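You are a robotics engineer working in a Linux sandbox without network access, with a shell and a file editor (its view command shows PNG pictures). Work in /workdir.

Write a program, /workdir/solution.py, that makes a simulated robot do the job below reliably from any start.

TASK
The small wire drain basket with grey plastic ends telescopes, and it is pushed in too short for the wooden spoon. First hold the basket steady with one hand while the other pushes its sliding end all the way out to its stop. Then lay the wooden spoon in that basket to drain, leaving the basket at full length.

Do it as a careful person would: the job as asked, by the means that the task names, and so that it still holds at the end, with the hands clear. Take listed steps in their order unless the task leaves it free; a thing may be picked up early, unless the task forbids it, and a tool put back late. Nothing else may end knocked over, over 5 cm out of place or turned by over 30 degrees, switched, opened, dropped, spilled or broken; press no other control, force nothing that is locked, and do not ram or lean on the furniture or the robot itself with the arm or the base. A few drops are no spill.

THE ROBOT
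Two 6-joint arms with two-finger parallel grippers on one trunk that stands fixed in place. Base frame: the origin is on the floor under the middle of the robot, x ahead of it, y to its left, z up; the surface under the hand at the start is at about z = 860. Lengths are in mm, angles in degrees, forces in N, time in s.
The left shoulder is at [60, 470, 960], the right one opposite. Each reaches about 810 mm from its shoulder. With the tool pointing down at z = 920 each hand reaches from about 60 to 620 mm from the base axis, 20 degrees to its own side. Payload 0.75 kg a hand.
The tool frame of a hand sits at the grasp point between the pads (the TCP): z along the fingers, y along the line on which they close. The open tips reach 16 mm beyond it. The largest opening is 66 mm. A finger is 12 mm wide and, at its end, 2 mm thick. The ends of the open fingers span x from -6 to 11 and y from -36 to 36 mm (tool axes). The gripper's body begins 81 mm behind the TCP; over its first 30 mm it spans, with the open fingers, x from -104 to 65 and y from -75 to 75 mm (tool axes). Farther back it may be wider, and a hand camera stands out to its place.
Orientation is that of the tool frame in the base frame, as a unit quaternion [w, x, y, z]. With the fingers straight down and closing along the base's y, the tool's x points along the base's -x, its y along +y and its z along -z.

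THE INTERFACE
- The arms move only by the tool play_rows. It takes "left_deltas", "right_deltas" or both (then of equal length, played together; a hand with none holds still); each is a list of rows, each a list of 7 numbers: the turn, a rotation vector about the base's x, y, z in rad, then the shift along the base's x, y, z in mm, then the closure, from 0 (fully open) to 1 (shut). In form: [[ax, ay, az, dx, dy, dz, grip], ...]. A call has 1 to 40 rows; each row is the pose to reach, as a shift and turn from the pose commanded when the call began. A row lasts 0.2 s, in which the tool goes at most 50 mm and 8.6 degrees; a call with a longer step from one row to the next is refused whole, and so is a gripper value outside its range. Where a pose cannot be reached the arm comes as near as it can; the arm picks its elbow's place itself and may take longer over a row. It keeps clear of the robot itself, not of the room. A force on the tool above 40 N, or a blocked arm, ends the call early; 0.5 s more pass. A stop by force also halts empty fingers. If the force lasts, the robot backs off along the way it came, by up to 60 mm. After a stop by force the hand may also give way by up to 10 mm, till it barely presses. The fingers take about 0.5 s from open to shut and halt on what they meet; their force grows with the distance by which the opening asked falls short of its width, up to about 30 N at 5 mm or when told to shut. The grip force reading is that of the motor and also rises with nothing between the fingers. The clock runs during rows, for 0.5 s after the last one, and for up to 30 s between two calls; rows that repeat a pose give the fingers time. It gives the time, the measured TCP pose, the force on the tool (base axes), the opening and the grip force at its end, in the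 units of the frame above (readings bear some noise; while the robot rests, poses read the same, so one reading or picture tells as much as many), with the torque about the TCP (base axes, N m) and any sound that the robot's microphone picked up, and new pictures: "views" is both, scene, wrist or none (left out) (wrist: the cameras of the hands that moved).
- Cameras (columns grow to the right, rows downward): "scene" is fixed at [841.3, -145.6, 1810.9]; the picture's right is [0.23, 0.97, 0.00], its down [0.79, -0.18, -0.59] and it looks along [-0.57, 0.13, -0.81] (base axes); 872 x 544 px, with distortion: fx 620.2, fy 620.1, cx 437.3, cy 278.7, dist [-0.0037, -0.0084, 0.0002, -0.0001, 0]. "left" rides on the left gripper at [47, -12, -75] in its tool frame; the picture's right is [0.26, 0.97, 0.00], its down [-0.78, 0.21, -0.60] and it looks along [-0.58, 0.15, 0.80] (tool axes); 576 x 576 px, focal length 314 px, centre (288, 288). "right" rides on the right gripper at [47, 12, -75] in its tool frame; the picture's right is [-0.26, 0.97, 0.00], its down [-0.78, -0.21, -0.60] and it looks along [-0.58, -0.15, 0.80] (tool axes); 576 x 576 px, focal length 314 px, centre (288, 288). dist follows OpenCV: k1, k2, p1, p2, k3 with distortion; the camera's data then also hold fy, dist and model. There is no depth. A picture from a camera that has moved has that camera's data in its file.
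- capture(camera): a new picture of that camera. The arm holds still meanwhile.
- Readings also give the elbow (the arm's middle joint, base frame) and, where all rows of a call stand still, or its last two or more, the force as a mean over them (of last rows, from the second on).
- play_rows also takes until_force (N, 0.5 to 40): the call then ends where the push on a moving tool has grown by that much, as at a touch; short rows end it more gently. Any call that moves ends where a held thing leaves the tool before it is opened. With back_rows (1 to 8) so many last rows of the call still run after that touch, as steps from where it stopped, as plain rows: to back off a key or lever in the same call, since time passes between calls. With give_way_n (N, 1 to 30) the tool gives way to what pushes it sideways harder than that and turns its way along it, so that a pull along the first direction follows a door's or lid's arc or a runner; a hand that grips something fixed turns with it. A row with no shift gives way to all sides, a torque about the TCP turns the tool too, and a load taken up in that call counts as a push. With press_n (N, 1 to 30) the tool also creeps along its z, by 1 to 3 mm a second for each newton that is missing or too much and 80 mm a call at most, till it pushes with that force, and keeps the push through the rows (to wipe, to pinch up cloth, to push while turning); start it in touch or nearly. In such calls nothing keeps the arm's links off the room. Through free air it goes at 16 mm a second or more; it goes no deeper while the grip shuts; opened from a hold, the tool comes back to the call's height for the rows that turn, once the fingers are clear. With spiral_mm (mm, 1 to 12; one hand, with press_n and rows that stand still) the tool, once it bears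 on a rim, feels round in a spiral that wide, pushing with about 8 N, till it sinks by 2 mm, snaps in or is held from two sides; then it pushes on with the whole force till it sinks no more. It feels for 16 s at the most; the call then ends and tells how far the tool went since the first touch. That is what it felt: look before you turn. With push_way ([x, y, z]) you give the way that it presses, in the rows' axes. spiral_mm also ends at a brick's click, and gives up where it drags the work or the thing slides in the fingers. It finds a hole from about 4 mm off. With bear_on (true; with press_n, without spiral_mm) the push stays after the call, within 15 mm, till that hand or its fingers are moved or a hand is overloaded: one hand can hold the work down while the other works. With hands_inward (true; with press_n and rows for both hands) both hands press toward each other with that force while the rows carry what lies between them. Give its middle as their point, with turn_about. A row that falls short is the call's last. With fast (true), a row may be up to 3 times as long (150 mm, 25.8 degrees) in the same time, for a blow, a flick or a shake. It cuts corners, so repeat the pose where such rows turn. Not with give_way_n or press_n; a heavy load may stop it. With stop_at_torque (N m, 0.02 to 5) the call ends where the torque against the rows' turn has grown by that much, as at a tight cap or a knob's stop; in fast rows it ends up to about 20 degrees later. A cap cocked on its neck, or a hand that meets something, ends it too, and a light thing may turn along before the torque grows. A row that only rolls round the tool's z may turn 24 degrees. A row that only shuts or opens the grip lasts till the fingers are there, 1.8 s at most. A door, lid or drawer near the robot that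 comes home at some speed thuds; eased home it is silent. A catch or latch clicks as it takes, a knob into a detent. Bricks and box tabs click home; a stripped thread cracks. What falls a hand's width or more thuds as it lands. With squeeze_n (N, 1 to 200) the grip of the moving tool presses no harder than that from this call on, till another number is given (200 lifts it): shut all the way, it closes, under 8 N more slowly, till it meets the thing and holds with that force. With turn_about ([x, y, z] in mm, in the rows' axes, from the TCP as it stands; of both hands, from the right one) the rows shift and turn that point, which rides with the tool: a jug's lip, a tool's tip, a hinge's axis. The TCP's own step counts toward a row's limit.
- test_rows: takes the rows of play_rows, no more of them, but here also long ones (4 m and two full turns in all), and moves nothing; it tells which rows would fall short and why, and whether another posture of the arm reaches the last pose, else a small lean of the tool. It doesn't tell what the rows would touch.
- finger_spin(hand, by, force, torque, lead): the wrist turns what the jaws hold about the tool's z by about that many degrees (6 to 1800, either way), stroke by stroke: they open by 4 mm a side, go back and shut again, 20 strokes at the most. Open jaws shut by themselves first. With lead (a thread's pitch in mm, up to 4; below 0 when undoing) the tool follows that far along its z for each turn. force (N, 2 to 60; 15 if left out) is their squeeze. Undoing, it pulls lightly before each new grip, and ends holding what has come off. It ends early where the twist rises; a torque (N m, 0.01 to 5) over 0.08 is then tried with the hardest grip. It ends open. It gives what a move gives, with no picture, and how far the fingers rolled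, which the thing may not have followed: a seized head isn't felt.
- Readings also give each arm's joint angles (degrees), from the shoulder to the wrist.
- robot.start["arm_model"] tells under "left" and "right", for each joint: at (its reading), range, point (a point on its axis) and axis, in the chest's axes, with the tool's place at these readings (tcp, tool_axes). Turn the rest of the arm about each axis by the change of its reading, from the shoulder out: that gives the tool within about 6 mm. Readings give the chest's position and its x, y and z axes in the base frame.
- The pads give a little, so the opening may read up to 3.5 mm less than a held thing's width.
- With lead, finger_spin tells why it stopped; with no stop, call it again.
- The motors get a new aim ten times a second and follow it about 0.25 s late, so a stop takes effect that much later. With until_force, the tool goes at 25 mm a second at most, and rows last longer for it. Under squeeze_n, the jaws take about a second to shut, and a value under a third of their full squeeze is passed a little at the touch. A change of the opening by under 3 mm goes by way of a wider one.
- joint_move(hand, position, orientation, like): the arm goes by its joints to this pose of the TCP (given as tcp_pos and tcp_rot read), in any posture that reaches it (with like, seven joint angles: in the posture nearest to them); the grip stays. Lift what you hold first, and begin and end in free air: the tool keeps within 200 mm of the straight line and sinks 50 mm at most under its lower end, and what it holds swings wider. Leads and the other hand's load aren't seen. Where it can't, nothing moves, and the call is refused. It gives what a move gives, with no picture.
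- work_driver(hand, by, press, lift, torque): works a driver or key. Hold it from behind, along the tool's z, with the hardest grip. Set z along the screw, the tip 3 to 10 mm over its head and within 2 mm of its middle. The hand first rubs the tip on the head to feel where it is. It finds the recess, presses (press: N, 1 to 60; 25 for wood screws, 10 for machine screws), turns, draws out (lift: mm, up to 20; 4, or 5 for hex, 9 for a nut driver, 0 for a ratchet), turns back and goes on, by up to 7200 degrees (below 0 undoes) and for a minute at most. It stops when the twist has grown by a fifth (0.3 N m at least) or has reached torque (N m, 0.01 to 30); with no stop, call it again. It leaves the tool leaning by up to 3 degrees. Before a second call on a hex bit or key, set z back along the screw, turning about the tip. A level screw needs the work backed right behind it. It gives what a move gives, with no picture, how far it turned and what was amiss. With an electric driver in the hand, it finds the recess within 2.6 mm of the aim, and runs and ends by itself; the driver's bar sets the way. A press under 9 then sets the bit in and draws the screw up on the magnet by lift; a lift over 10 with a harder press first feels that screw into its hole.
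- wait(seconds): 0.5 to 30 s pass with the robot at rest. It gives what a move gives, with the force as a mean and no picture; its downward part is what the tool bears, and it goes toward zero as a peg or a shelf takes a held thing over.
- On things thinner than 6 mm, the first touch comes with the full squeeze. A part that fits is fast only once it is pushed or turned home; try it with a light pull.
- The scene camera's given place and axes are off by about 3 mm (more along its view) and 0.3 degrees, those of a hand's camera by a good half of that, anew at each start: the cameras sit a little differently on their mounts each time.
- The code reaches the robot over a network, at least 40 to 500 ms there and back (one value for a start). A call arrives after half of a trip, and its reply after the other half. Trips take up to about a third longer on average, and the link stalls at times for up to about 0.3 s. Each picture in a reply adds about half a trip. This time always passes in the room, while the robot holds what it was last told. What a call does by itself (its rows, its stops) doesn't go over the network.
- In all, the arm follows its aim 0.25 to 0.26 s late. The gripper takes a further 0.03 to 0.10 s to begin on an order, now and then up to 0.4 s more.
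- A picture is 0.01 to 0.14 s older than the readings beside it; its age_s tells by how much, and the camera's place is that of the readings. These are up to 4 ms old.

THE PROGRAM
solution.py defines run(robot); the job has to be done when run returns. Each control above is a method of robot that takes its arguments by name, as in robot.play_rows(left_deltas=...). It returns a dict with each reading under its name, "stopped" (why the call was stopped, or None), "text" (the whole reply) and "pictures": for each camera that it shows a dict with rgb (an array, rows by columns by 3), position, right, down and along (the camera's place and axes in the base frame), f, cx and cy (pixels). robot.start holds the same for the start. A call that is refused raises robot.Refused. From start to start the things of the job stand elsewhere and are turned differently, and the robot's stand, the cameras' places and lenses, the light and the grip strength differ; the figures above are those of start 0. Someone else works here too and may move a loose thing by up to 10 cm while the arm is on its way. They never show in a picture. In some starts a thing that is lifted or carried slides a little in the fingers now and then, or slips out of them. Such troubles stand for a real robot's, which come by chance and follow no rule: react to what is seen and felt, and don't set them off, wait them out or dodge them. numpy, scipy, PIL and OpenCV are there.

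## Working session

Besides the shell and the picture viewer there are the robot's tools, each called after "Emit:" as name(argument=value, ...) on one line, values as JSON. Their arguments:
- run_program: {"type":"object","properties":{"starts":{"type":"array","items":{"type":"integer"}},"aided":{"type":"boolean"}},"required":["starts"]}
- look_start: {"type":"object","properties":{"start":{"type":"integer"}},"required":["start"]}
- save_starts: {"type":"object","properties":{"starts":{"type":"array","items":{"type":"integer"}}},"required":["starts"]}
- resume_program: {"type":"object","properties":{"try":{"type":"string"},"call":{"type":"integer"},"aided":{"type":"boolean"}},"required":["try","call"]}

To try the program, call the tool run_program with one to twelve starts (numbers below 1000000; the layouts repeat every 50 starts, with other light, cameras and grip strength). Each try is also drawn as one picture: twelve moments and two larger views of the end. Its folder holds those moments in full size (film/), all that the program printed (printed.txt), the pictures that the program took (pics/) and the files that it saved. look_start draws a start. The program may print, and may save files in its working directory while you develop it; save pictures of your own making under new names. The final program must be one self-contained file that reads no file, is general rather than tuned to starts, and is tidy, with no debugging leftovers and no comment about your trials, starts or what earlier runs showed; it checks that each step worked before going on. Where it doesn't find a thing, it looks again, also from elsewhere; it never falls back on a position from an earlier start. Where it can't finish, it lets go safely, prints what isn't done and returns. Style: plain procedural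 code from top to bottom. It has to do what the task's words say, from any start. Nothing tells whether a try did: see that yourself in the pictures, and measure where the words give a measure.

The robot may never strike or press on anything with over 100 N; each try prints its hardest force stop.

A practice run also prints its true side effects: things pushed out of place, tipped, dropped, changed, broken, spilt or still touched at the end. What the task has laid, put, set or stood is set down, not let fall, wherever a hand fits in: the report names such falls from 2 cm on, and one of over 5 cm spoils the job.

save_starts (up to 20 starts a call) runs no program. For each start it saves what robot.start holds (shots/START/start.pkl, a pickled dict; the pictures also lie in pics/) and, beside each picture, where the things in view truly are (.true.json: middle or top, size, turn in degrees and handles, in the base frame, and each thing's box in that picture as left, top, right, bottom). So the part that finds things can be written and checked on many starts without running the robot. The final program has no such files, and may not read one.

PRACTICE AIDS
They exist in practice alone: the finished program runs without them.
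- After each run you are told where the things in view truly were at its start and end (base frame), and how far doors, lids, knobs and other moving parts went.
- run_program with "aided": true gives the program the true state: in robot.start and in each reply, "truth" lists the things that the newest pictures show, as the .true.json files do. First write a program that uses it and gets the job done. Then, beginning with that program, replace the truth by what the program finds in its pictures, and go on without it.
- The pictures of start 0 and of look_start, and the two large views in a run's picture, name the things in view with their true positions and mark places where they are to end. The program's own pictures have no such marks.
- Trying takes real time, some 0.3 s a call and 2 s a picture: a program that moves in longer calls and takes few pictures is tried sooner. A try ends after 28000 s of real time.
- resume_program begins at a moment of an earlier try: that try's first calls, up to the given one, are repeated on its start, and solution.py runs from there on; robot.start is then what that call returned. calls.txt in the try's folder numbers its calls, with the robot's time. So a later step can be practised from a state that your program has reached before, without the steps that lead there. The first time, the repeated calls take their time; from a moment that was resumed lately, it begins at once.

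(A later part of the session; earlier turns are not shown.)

Emit:
run_program(starts=[119,124,122,102,108,127,129,132,112,88,39,100], aided=true)

```text
start 119: the program ran to its end; ended at 547 s after 246 calls; force stops 1, the hardest at 40 N; side effects: none; picture: runs/022_start119/film.png
truly, at the start (base frame, mm): drain basket middle [411.0, 96.0, 900.0], turned -32.0 degrees; drain basket sliding end middle [495.0, 43.0, 894.0], slid to -0.0 (shut 0.0, open 110.0); wooden spoon middle [285.0, -213.0, 869.0], turned -44.0 degrees; drain basket top [447.0, 73.0, 871.0], turned -32.0 degrees; toaster browning dial middle [602.0, -160.0, 898.0], turned to 100.0 degrees (shut 0.0, open 250.0); toaster cancel button middle [605.0, -100.0, 898.0], slid to -0.0 (shut 0.0, open 2.0)
truly, at the end (base frame, mm): drain basket middle [372.0, 92.0, 900.0], turned -7.0 degrees; drain basket sliding end middle [579.0, 66.0, 894.0], slid to 110.0 (shut 0.0, open 110.0); wooden spoon middle [468.0, 62.0, 876.0], turned -5.0 degrees; drain basket top [414.0, 87.0, 871.0], turned -7.0 degrees; dishcloth middle [534.0, 531.0, 863.0]; small plate middle [547.0, -500.0, 876.0], turned -160.0 degrees; small plate middle [548.0, -500.0, 870.0], turned 180.0 degrees; slice of bread middle [580.0, 366.0, 873.0]; bread plate middle [580.0, 365.0, 870.0], turned 180.0 degrees
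truly, parts that move: drain basket sliding end slides from 0 (shut) to 110 (open) mm: -0 at the start, -0.1 to 110 on the way, 110 at the end; toaster browning dial turns from 0 (shut) to 250 (open) degrees: 100 at the start, 100 to 100 on the way, 100 at the end; toaster cancel button slides from 0 (shut) to 2 (open) mm: -0 at the start, -0 to -0 on the way, -0 at the end; toaster lever slides from 0 (shut) to 76 (open) mm: -0 at the start, -0 to -0 on the way, -0 at the end

start 124: the program ran to its end; ended at 355 s after 152 calls; force stops 0; side effects: none; picture: runs/022_start124/film.png
truly, at the start (base frame, mm): drain basket middle [378.0, 224.0, 900.0], turned -28.0 degrees; drain basket sliding end middle [466.0, 177.0, 894.0], slid to -0.0 (shut 0.0, open 110.0); wooden spoon middle [274.0, -185.0, 869.0], turned -74.0 degrees; drain basket top [415.0, 204.0, 871.0], turned -28.0 degrees; small plate middle [547.0, -350.0, 876.0], turned -160.0 degrees; small plate middle [548.0, -350.0, 870.0], turned 180.0 degrees; toaster cancel button middle [605.0, 50.0, 898.0], slid to -0.0 (shut 0.0, open 2.0)
truly, at the end (base frame, mm): drain basket middle [369.0, 246.0, 900.0], turned -5.0 degrees; drain basket sliding end middle [578.0, 227.0, 894.0], slid to 110.0 (shut 0.0, open 110.0); wooden spoon middle [473.0, 229.0, 877.0], turned -4.0 degrees; drain basket top [412.0, 242.0, 871.0], turned -5.0 degrees; small plate middle [547.0, -350.0, 876.0], turned -160.0 degrees; small plate middle [548.0, -350.0, 870.0], turned 180.0 degrees
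truly, parts that move: drain basket sliding end slides from 0 (shut) to 110 (open) mm: -0 at the start, -0.5 to 110 on the way, 110 at the end; toaster cancel button slides from 0 (shut) to 2 (open) mm: -0 at the start, -0 to -0 on the way, -0 at the end; toaster lever slides from 0 (shut) to 76 (open) mm: -0 at the start, -0 to -0 on the way, -0 at the end; toaster browning dial turns from 0 (shut) to 250 (open) degrees: 100 at the start, 100 to 100 on the way, 100 at the end; tea drawer slides from 0 (shut) to 420 (open) mm: 0 at the start, 0 to 0 on the way, 0 at the end; cutlery drawer slides from 0 (shut) to 420 (open) mm: 0 at the start, 0 to 0 on the way, 0 at the end; cup drawer slides from 0 (shut) to 420 (open) mm: 0 at the start, 0 to 0 on the way, 0 at the end

start 122: the program ran to its end; ended at 260 s after 116 calls; force stops 0; side effects: none; picture: runs/022_start122/film.png
truly, at the start (base frame, mm): drain basket middle [501.0, 263.0, 900.0], turned 17.0 degrees; drain basket sliding end middle [596.0, 292.0, 894.0], slid to -0.0 (shut 0.0, open 110.0); wooden spoon middle [291.0, -115.0, 869.0], turned -85.0 degrees; drain basket top [542.0, 275.0, 871.0], turned 17.0 degrees; small plate middle [597.0, -350.0, 876.0], turned -160.0 degrees; small plate middle [598.0, -350.0, 870.0], turned 180.0 degrees; slice of bread middle [630.0, 516.0, 873.0]; bread plate middle [630.0, 515.0, 870.0], turned 180.0 degrees
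truly, at the end (base frame, mm): drain basket middle [475.0, 248.0, 900.0], turned 17.0 degrees; drain basket sliding end middle [675.0, 308.0, 894.0], slid to 110.0 (shut 0.0, open 110.0); wooden spoon middle [568.0, 271.0, 877.0], turned 16.0 degrees; drain basket top [515.0, 260.0, 871.0], turned 17.0 degrees; small plate middle [597.0, -350.0, 876.0], turned -160.0 degrees; small plate middle [598.0, -350.0, 870.0], turned 180.0 degrees
truly, parts that move: drain basket sliding end slides from 0 (shut) to 110 (open) mm: -0 at the start, -0.1 to 110 on the way, 110 at the end; toaster lever slides from 0 (shut) to 76 (open) mm: -0 at the start, -0 to -0 on the way, -0 at the end; toaster cancel button slides from 0 (shut) to 2 (open) mm: -0 at the start, -0 to -0 on the way, -0 at the end; toaster browning dial turns from 0 (shut) to 250 (open) degrees: 100 at the start, 100 to 100 on the way, 100 at the end; tea drawer slides from 0 (shut) to 420 (open) mm: 0 at the start, 0 to 0 on the way, 0 at the end; cutlery drawer slides from 0 (shut) to 420 (open) mm: 0 at the start, 0 to 0 on the way, 0 at the end

start 102: the program ran to its end; ended at 363 s after 155 calls; force stops 2, the hardest at 40 N; side effects: none; picture: runs/022_start102/film.png
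truly, at the start (base frame, mm): drain basket middle [421.0, 67.0, 900.0], turned 2.0 degrees; drain basket sliding end middle [520.0, 70.0, 894.0], slid to -0.0 (shut 0.0, open 110.0); wooden spoon middle [295.0, -188.0, 869.0], turned -90.0 degrees; drain basket top [463.0, 68.0, 871.0], turned 2.0 degrees; toaster browning dial middle [601.0, -160.0, 898.0], turned to 100.0 degrees (shut 0.0, open 250.0); toaster cancel button middle [605.0, -100.0, 898.0], slid to -0.0 (shut 0.0, open 2.0); slice of bread middle [580.0, 366.0, 873.0]; bread plate middle [580.0, 365.0, 870.0], turned 180.0 degrees
truly, at the end (base frame, mm): drain basket middle [421.0, 72.0, 900.0], turned 18.0 degrees; drain basket sliding end middle [620.0, 137.0, 894.0], slid to 110.0 (shut 0.0, open 110.0); wooden spoon middle [498.0, 111.0, 876.0], turned 17.0 degrees; drain basket top [461.0, 85.0, 871.0], turned 18.0 degrees; small plate middle [547.0, -500.0, 876.0], turned -160.0 degrees; small plate middle [548.0, -500.0, 870.0], turned 180.0 degrees
truly, parts that move: drain basket sliding end slides from 0 (shut) to 110 (open) mm: -0 at the start, -0.4 to 110 on the way, 110 at the end; toaster browning dial turns from 0 (shut) to 250 (open) degrees: 100 at the start, 100 to 100 on the way, 100 at the end; toaster cancel button slides from 0 (shut) to 2 (open) mm: -0 at the start, -0 to -0 on the way, -0 at the end; toaster lever slides from 0 (shut) to 76 (open) mm: -0 at the start, -0 to -0 on the way, -0 at the end; tea drawer slides from 0 (shut) to 420 (open) mm: 0 at the start, 0 to 0 on the way, 0 at the end

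start 108: the program ran to its end; ended at 1349 s after 412 calls; force stops 0; side effects: none; picture: runs/022_start108/film.png
truly, at the start (base frame, mm): drain basket middle [491.0, 225.0, 900.0], turned 13.0 degrees; drain basket sliding end middle [587.0, 247.0, 894.0], slid to -0.0 (shut 0.0, open 110.0); wooden spoon middle [296.0, -61.0, 869.0], turned -99.0 degrees; drain basket top [532.0, 234.0, 871.0], turned 13.0 degrees; small plate middle [597.0, -350.0, 876.0], turned -160.0 degrees; small plate middle [598.0, -350.0, 870.0], turned 180.0 degrees
truly, at the end (base frame, mm): drain basket middle [391.0, 195.0, 900.0], turned 15.0 degrees; drain basket sliding end middle [593.0, 249.0, 894.0], slid to 110.0 (shut 0.0, open 110.0); wooden spoon middle [296.0, -61.0, 869.0], turned -99.0 degrees; drain basket top [432.0, 206.0, 871.0], turned 15.0 degrees; small plate middle [597.0, -350.0, 876.0], turned -160.0 degrees; small plate middle [598.0, -350.0, 870.0], turned 180.0 degrees
truly, parts that move: drain basket sliding end slides from 0 (shut) to 110 (open) mm: -0 at the start, -0.2 to 110 on the way, 110 at the end; toaster lever slides from 0 (shut) to 76 (open) mm: -0 at the start, -0 to -0 on the way, -0 at the end; toaster cancel button slides from 0 (shut) to 2 (open) mm: -0 at the start, -0 to -0 on the way, -0 at the end; toaster browning dial turns from 0 (shut) to 250 (open) degrees: 100 at the start, 100 to 100 on the way, 100 at the end; tea drawer slides from 0 (shut) to 420 (open) mm: 0 at the start, 0 to 0 on the way, 0 at the end

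start 127: the program ran to its end; ended at 253 s after 137 calls; force stops 0; side effects: none; picture: runs/022_start127/film.png
truly, at the start (base frame, mm): drain basket middle [453.0, 118.0, 900.0], turned 8.0 degrees; drain basket sliding end middle [551.0, 133.0, 894.0], slid to -0.0 (shut 0.0, open 110.0); wooden spoon middle [297.0, -238.0, 869.0], turned -83.0 degrees; drain basket top [495.0, 125.0, 871.0], turned 8.0 degrees; toaster browning dial middle [602.0, -110.0, 898.0], turned to 100.0 degrees (shut 0.0, open 250.0); toaster cancel button middle [605.0, -50.0, 898.0], slid to -0.0 (shut 0.0, open 2.0); slice of bread middle [580.0, 416.0, 873.0]
truly, at the end (base frame, mm): drain basket middle [430.0, 118.0, 900.0], turned 25.0 degrees; drain basket sliding end middle [619.0, 207.0, 894.0], slid to 109.6 (shut 0.0, open 110.0); wooden spoon middle [514.0, 167.0, 879.0], turned 32.0 degrees; drain basket top [469.0, 136.0, 871.0], turned 25.0 degrees; small plate middle [547.0, -450.0, 876.0], turned -160.0 degrees; small plate middle [548.0, -450.0, 870.0], turned 180.0 degrees; dishcloth middle [534.0, 581.0, 863.0]; slice of bread middle [580.0, 416.0, 873.0]; bread plate middle [580.0, 415.0, 870.0], turned 180.0 degrees
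truly, parts that move: drain basket sliding end slides from 0 (shut) to 110 (open) mm: -0 at the start, -0.1 to 110 on the way, 109.6 at the end; toaster browning dial turns from 0 (shut) to 250 (open) degrees: 100 at the start, 100 to 100 on the way, 100 at the end; toaster cancel button slides from 0 (shut) to 2 (open) mm: -0 at the start, -0 to -0 on the way, -0 at the end; toaster lever slides from 0 (shut) to 76 (open) mm: -0 at the start, -0 to -0 on the way, -0 at the end; tea drawer slides from 0 (shut) to 420 (open) mm: 0 at the start, 0 to 0 on the way, 0 at the end

start 129: the program ran to its end; ended at 351 s after 182 calls; force stops 0; side effects: none; picture: runs/022_start129/film.png
truly, at the start (base frame, mm): drain basket middle [494.0, 147.0, 900.0], turned 20.0 degrees; drain basket sliding end middle [587.0, 181.0, 894.0], slid to -0.0 (shut 0.0, open 110.0); wooden spoon middle [339.0, -199.0, 869.0], turned -61.0 degrees; drain basket top [534.0, 162.0, 871.0], turned 20.0 degrees; toaster browning dial middle [652.0, -60.0, 898.0], turned to 100.0 degrees (shut 0.0, open 250.0); toaster cancel button middle [655.0, 0.0, 898.0], slid to -0.0 (shut 0.0, open 2.0)
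truly, at the end (base frame, mm): drain basket middle [497.0, 139.0, 900.0], turned 34.0 degrees; drain basket sliding end middle [670.0, 257.0, 894.0], slid to 110.0 (shut 0.0, open 110.0); wooden spoon middle [573.0, 185.0, 877.0], turned 22.0 degrees; drain basket top [532.0, 163.0, 871.0], turned 34.0 degrees; small plate middle [597.0, -400.0, 876.0], turned -160.0 degrees; small plate middle [598.0, -400.0, 870.0], turned 180.0 degrees; slice of bread middle [630.0, 468.0, 873.0]; dishcloth middle [584.0, 630.0, 863.0]; bread plate middle [630.0, 467.0, 870.0], turned -178.0 degrees
truly, parts that move: drain basket sliding end slides from 0 (shut) to 110 (open) mm: -0 at the start, -0.1 to 110 on the way, 110 at the end; toaster browning dial turns from 0 (shut) to 250 (open) degrees: 100 at the start, 100 to 100 on the way, 100 at the end; toaster cancel button slides from 0 (shut) to 2 (open) mm: -0 at the start, -0 to -0 on the way, -0 at the end; toaster lever slides from 0 (shut) to 76 (open) mm: -0 at the start, -0 to -0 on the way, -0 at the end; tea drawer slides from 0 (shut) to 420 (open) mm: 0 at the start, 0 to 0 on the way, 0 at the end

start 132: the program ran to its end; ended at 194 s after 97 calls; force stops 0; side effects: none; picture: runs/022_start132/film.png
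truly, at the start (base frame, mm): drain basket middle [396.0, 188.0, 900.0], turned 31.0 degrees; drain basket sliding end middle [481.0, 239.0, 894.0], slid to -0.0 (shut 0.0, open 110.0); wooden spoon middle [300.0, -107.0, 869.0], turned -87.0 degrees; drain basket top [432.0, 210.0, 871.0], turned 31.0 degrees; slice of bread middle [580.0, 466.0, 873.0]; bread plate middle [580.0, 465.0, 870.0], turned 180.0 degrees; small plate middle [547.0, -400.0, 876.0], turned -160.0 degrees; small plate middle [548.0, -400.0, 870.0], turned 180.0 degrees; dishcloth middle [534.0, 631.0, 863.0]
truly, at the end (base frame, mm): drain basket middle [391.0, 171.0, 900.0], turned 22.0 degrees; drain basket sliding end middle [585.0, 248.0, 894.0], slid to 110.0 (shut 0.0, open 110.0); wooden spoon middle [482.0, 204.0, 878.0], turned 22.0 degrees; drain basket top [430.0, 186.0, 871.0], turned 22.0 degrees; small plate middle [547.0, -400.0, 876.0], turned -160.0 degrees; small plate middle [548.0, -400.0, 870.0], turned 180.0 degrees; slice of bread middle [580.0, 466.0, 873.0]; bread plate middle [580.0, 465.0, 870.0], turned 180.0 degrees
truly, parts that move: drain basket sliding end slides from 0 (shut) to 110 (open) mm: -0 at the start, -0.5 to 110 on the way, 110 at the end; toaster cancel button slides from 0 (shut) to 2 (open) mm: -0 at the start, -0 to -0 on the way, -0 at the end; toaster lever slides from 0 (shut) to 76 (open) mm: -0 at the start, -0 to -0 on the way, -0 at the end; toaster browning dial turns from 0 (shut) to 250 (open) degrees: 100 at the start, 100 to 100 on the way, 100 at the end; tea drawer slides from 0 (shut) to 420 (open) mm: 0 at the start, 0 to 0 on the way, 0 at the end

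start 112: the program ran to its end; ended at 276 s after 127 calls; force stops 0; side effects: none; picture: runs/022_start112/film.png
truly, at the start (base frame, mm): drain basket middle [489.0, 176.0, 900.0], turned 84.0 degrees; drain basket sliding end middle [499.0, 274.0, 894.0], slid to -0.0 (shut 0.0, open 110.0); wooden spoon middle [326.0, -64.0, 869.0], turned -90.0 degrees; drain basket top [494.0, 218.0, 871.0], turned 84.0 degrees; small plate middle [597.0, -350.0, 876.0], turned -160.0 degrees; small plate middle [598.0, -350.0, 870.0], turned 180.0 degrees
truly, at the end (base frame, mm): drain basket middle [477.0, 166.0, 900.0], turned 101.0 degrees; drain basket sliding end middle [437.0, 371.0, 894.0], slid to 110.0 (shut 0.0, open 110.0); wooden spoon middle [455.0, 263.0, 876.0], turned -78.0 degrees; drain basket top [469.0, 208.0, 871.0], turned 101.0 degrees; small plate middle [597.0, -350.0, 876.0], turned -160.0 degrees; small plate middle [598.0, -350.0, 870.0], turned 180.0 degrees
truly, parts that move: drain basket sliding end slides from 0 (shut) to 110 (open) mm: -0 at the start, -0.1 to 110 on the way, 110 at the end; toaster browning dial turns from 0 (shut) to 250 (open) degrees: 100 at the start, 100 to 100 on the way, 100 at the end; toaster cancel button slides from 0 (shut) to 2 (open) mm: -0 at the start, -0 to -0 on the way, -0 at the end; toaster lever slides from 0 (shut) to 76 (open) mm: -0 at the start, -0 to -0 on the way, -0 at the end

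start 88: the program ran to its end; ended at 215 s after 95 calls; force stops 0; side effects: none; picture: runs/022_start88/film.png
truly, at the start (base frame, mm): drain basket middle [508.0, -103.0, 900.0], turned 70.0 degrees; drain basket sliding end middle [542.0, -10.0, 894.0], slid to -0.0 (shut 0.0, open 110.0); wooden spoon middle [326.0, -164.0, 869.0], turned -90.0 degrees; drain basket top [523.0, -64.0, 871.0], turned 70.0 degrees; toaster browning dial middle [651.0, -110.0, 898.0], turned to 100.0 degrees (shut 0.0, open 250.0)
truly, at the end (base frame, mm): drain basket middle [501.0, -105.0, 900.0], turned 70.0 degrees; drain basket sliding end middle [572.0, 91.0, 894.0], slid to 110.0 (shut 0.0, open 110.0); wooden spoon middle [551.0, -34.0, 876.0], turned -115.0 degrees; drain basket top [515.0, -66.0, 871.0], turned 70.0 degrees; small plate middle [597.0, -450.0, 876.0], turned -160.0 degrees; small plate middle [598.0, -450.0, 870.0], turned 180.0 degrees
truly, parts that move: drain basket sliding end slides from 0 (shut) to 110 (open) mm: -0 at the start, -0.1 to 110 on the way, 110 at the end; toaster browning dial turns from 0 (shut) to 250 (open) degrees: 100 at the start, 100 to 100 on the way, 100 at the end; toaster cancel button slides from 0 (shut) to 2 (open) mm: -0 at the start, -0 to -0 on the way, -0 at the end; toaster lever slides from 0 (shut) to 76 (open) mm: -0 at the start, -0 to -0 on the way, -0 at the end; tea drawer slides from 0 (shut) to 420 (open) mm: 0 at the start, 0 to 0 on the way, 0 at the end; cutlery drawer slides from 0 (shut) to 420 (open) mm: 0 at the start, 0 to 0 on the way, 0 at the end

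start 39: the program ran to its end; ended at 371 s after 201 calls; force stops 0; side effects: drain basket was pushed out of place; picture: runs/022_start39/film.png
truly, at the start (base frame, mm): drain basket middle [390.0, 210.0, 900.0], turned -78.0 degrees; drain basket sliding end middle [411.0, 113.0, 894.0], slid to -0.0 (shut 0.0, open 110.0); wooden spoon middle [298.0, -135.0, 869.0], turned -93.0 degrees; drain basket top [399.0, 169.0, 871.0], turned -78.0 degrees; toaster browning dial middle [602.0, -60.0, 898.0], turned to 100.0 degrees (shut 0.0, open 250.0); toaster cancel button middle [605.0, 0.0, 898.0], slid to -0.0 (shut 0.0, open 2.0)
truly, at the end (base frame, mm): drain basket middle [333.0, 491.0, 900.0], turned -77.0 degrees; drain basket sliding end middle [379.0, 287.0, 894.0], slid to 110.0 (shut 0.0, open 110.0); wooden spoon middle [355.0, 391.0, 877.0], turned -79.0 degrees; drain basket top [342.0, 450.0, 871.0], turned -77.0 degrees; small plate middle [547.0, -400.0, 876.0], turned -160.0 degrees; small plate middle [548.0, -400.0, 870.0], turned 180.0 degrees; slice of bread middle [580.0, 466.0, 873.0]; bread plate middle [580.0, 465.0, 870.0], turned 180.0 degrees; dishcloth middle [534.0, 631.0, 863.0]
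truly, parts that move: drain basket sliding end slides from 0 (shut) to 110 (open) mm: -0 at the start, -0.3 to 110 on the way, 110 at the end; toaster browning dial turns from 0 (shut) to 250 (open) degrees: 100 at the start, 100 to 100 on the way, 100 at the end; toaster cancel button slides from 0 (shut) to 2 (open) mm: -0 at the start, -0 to -0 on the way, -0 at the end; tea drawer slides from 0 (shut) to 420 (open) mm: 0 at the start, 0 to 0 on the way, 0 at the end; toaster lever slides from 0 (shut) to 76 (open) mm: -0 at the start, -0 to -0 on the way, -0 at the end

start 100: the program ran to its end; ended at 177 s after 96 calls; force stops 0; side effects: none; picture: runs/022_start100/film.png
truly, at the start (base frame, mm): drain basket middle [451.0, 157.0, 900.0], turned 104.0 degrees; drain basket sliding end middle [427.0, 253.0, 894.0], slid to -0.0 (shut 0.0, open 110.0); wooden spoon middle [246.0, -112.0, 869.0], turned -85.0 degrees; drain basket top [441.0, 198.0, 871.0], turned 104.0 degrees; small plate middle [547.0, -400.0, 876.0], turned -160.0 degrees; small plate middle [548.0, -400.0, 870.0], turned 180.0 degrees; slice of bread middle [580.0, 466.0, 873.0]; bread plate middle [580.0, 465.0, 870.0], turned 180.0 degrees
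truly, at the end (base frame, mm): drain basket middle [445.0, 164.0, 900.0], turned 109.0 degrees; drain basket sliding end middle [376.0, 361.0, 894.0], slid to 110.0 (shut 0.0, open 110.0); wooden spoon middle [409.0, 254.0, 876.0], turned -70.0 degrees; drain basket top [431.0, 204.0, 871.0], turned 109.0 degrees; slice of bread middle [580.0, 466.0, 873.0]; bread plate middle [580.0, 465.0, 870.0], turned 180.0 degrees; dishcloth middle [534.0, 631.0, 863.0]
truly, parts that move: drain basket sliding end slides from 0 (shut) to 110 (open) mm: -0 at the start, -0.1 to 110 on the way, 110 at the end; toaster browning dial turns from 0 (shut) to 250 (open) degrees: 100 at the start, 100 to 100 on the way, 100 at the end; toaster cancel button slides from 0 (shut) to 2 (open) mm: -0 at the start, -0 to -0 on the way, -0 at the end; toaster lever slides from 0 (shut) to 76 (open) mm: -0 at the start, -0 to -0 on the way, -0 at the end; tea drawer slides from 0 (shut) to 420 (open) mm: 0 at the start, 0 to 0 on the way, 0 at the end
```

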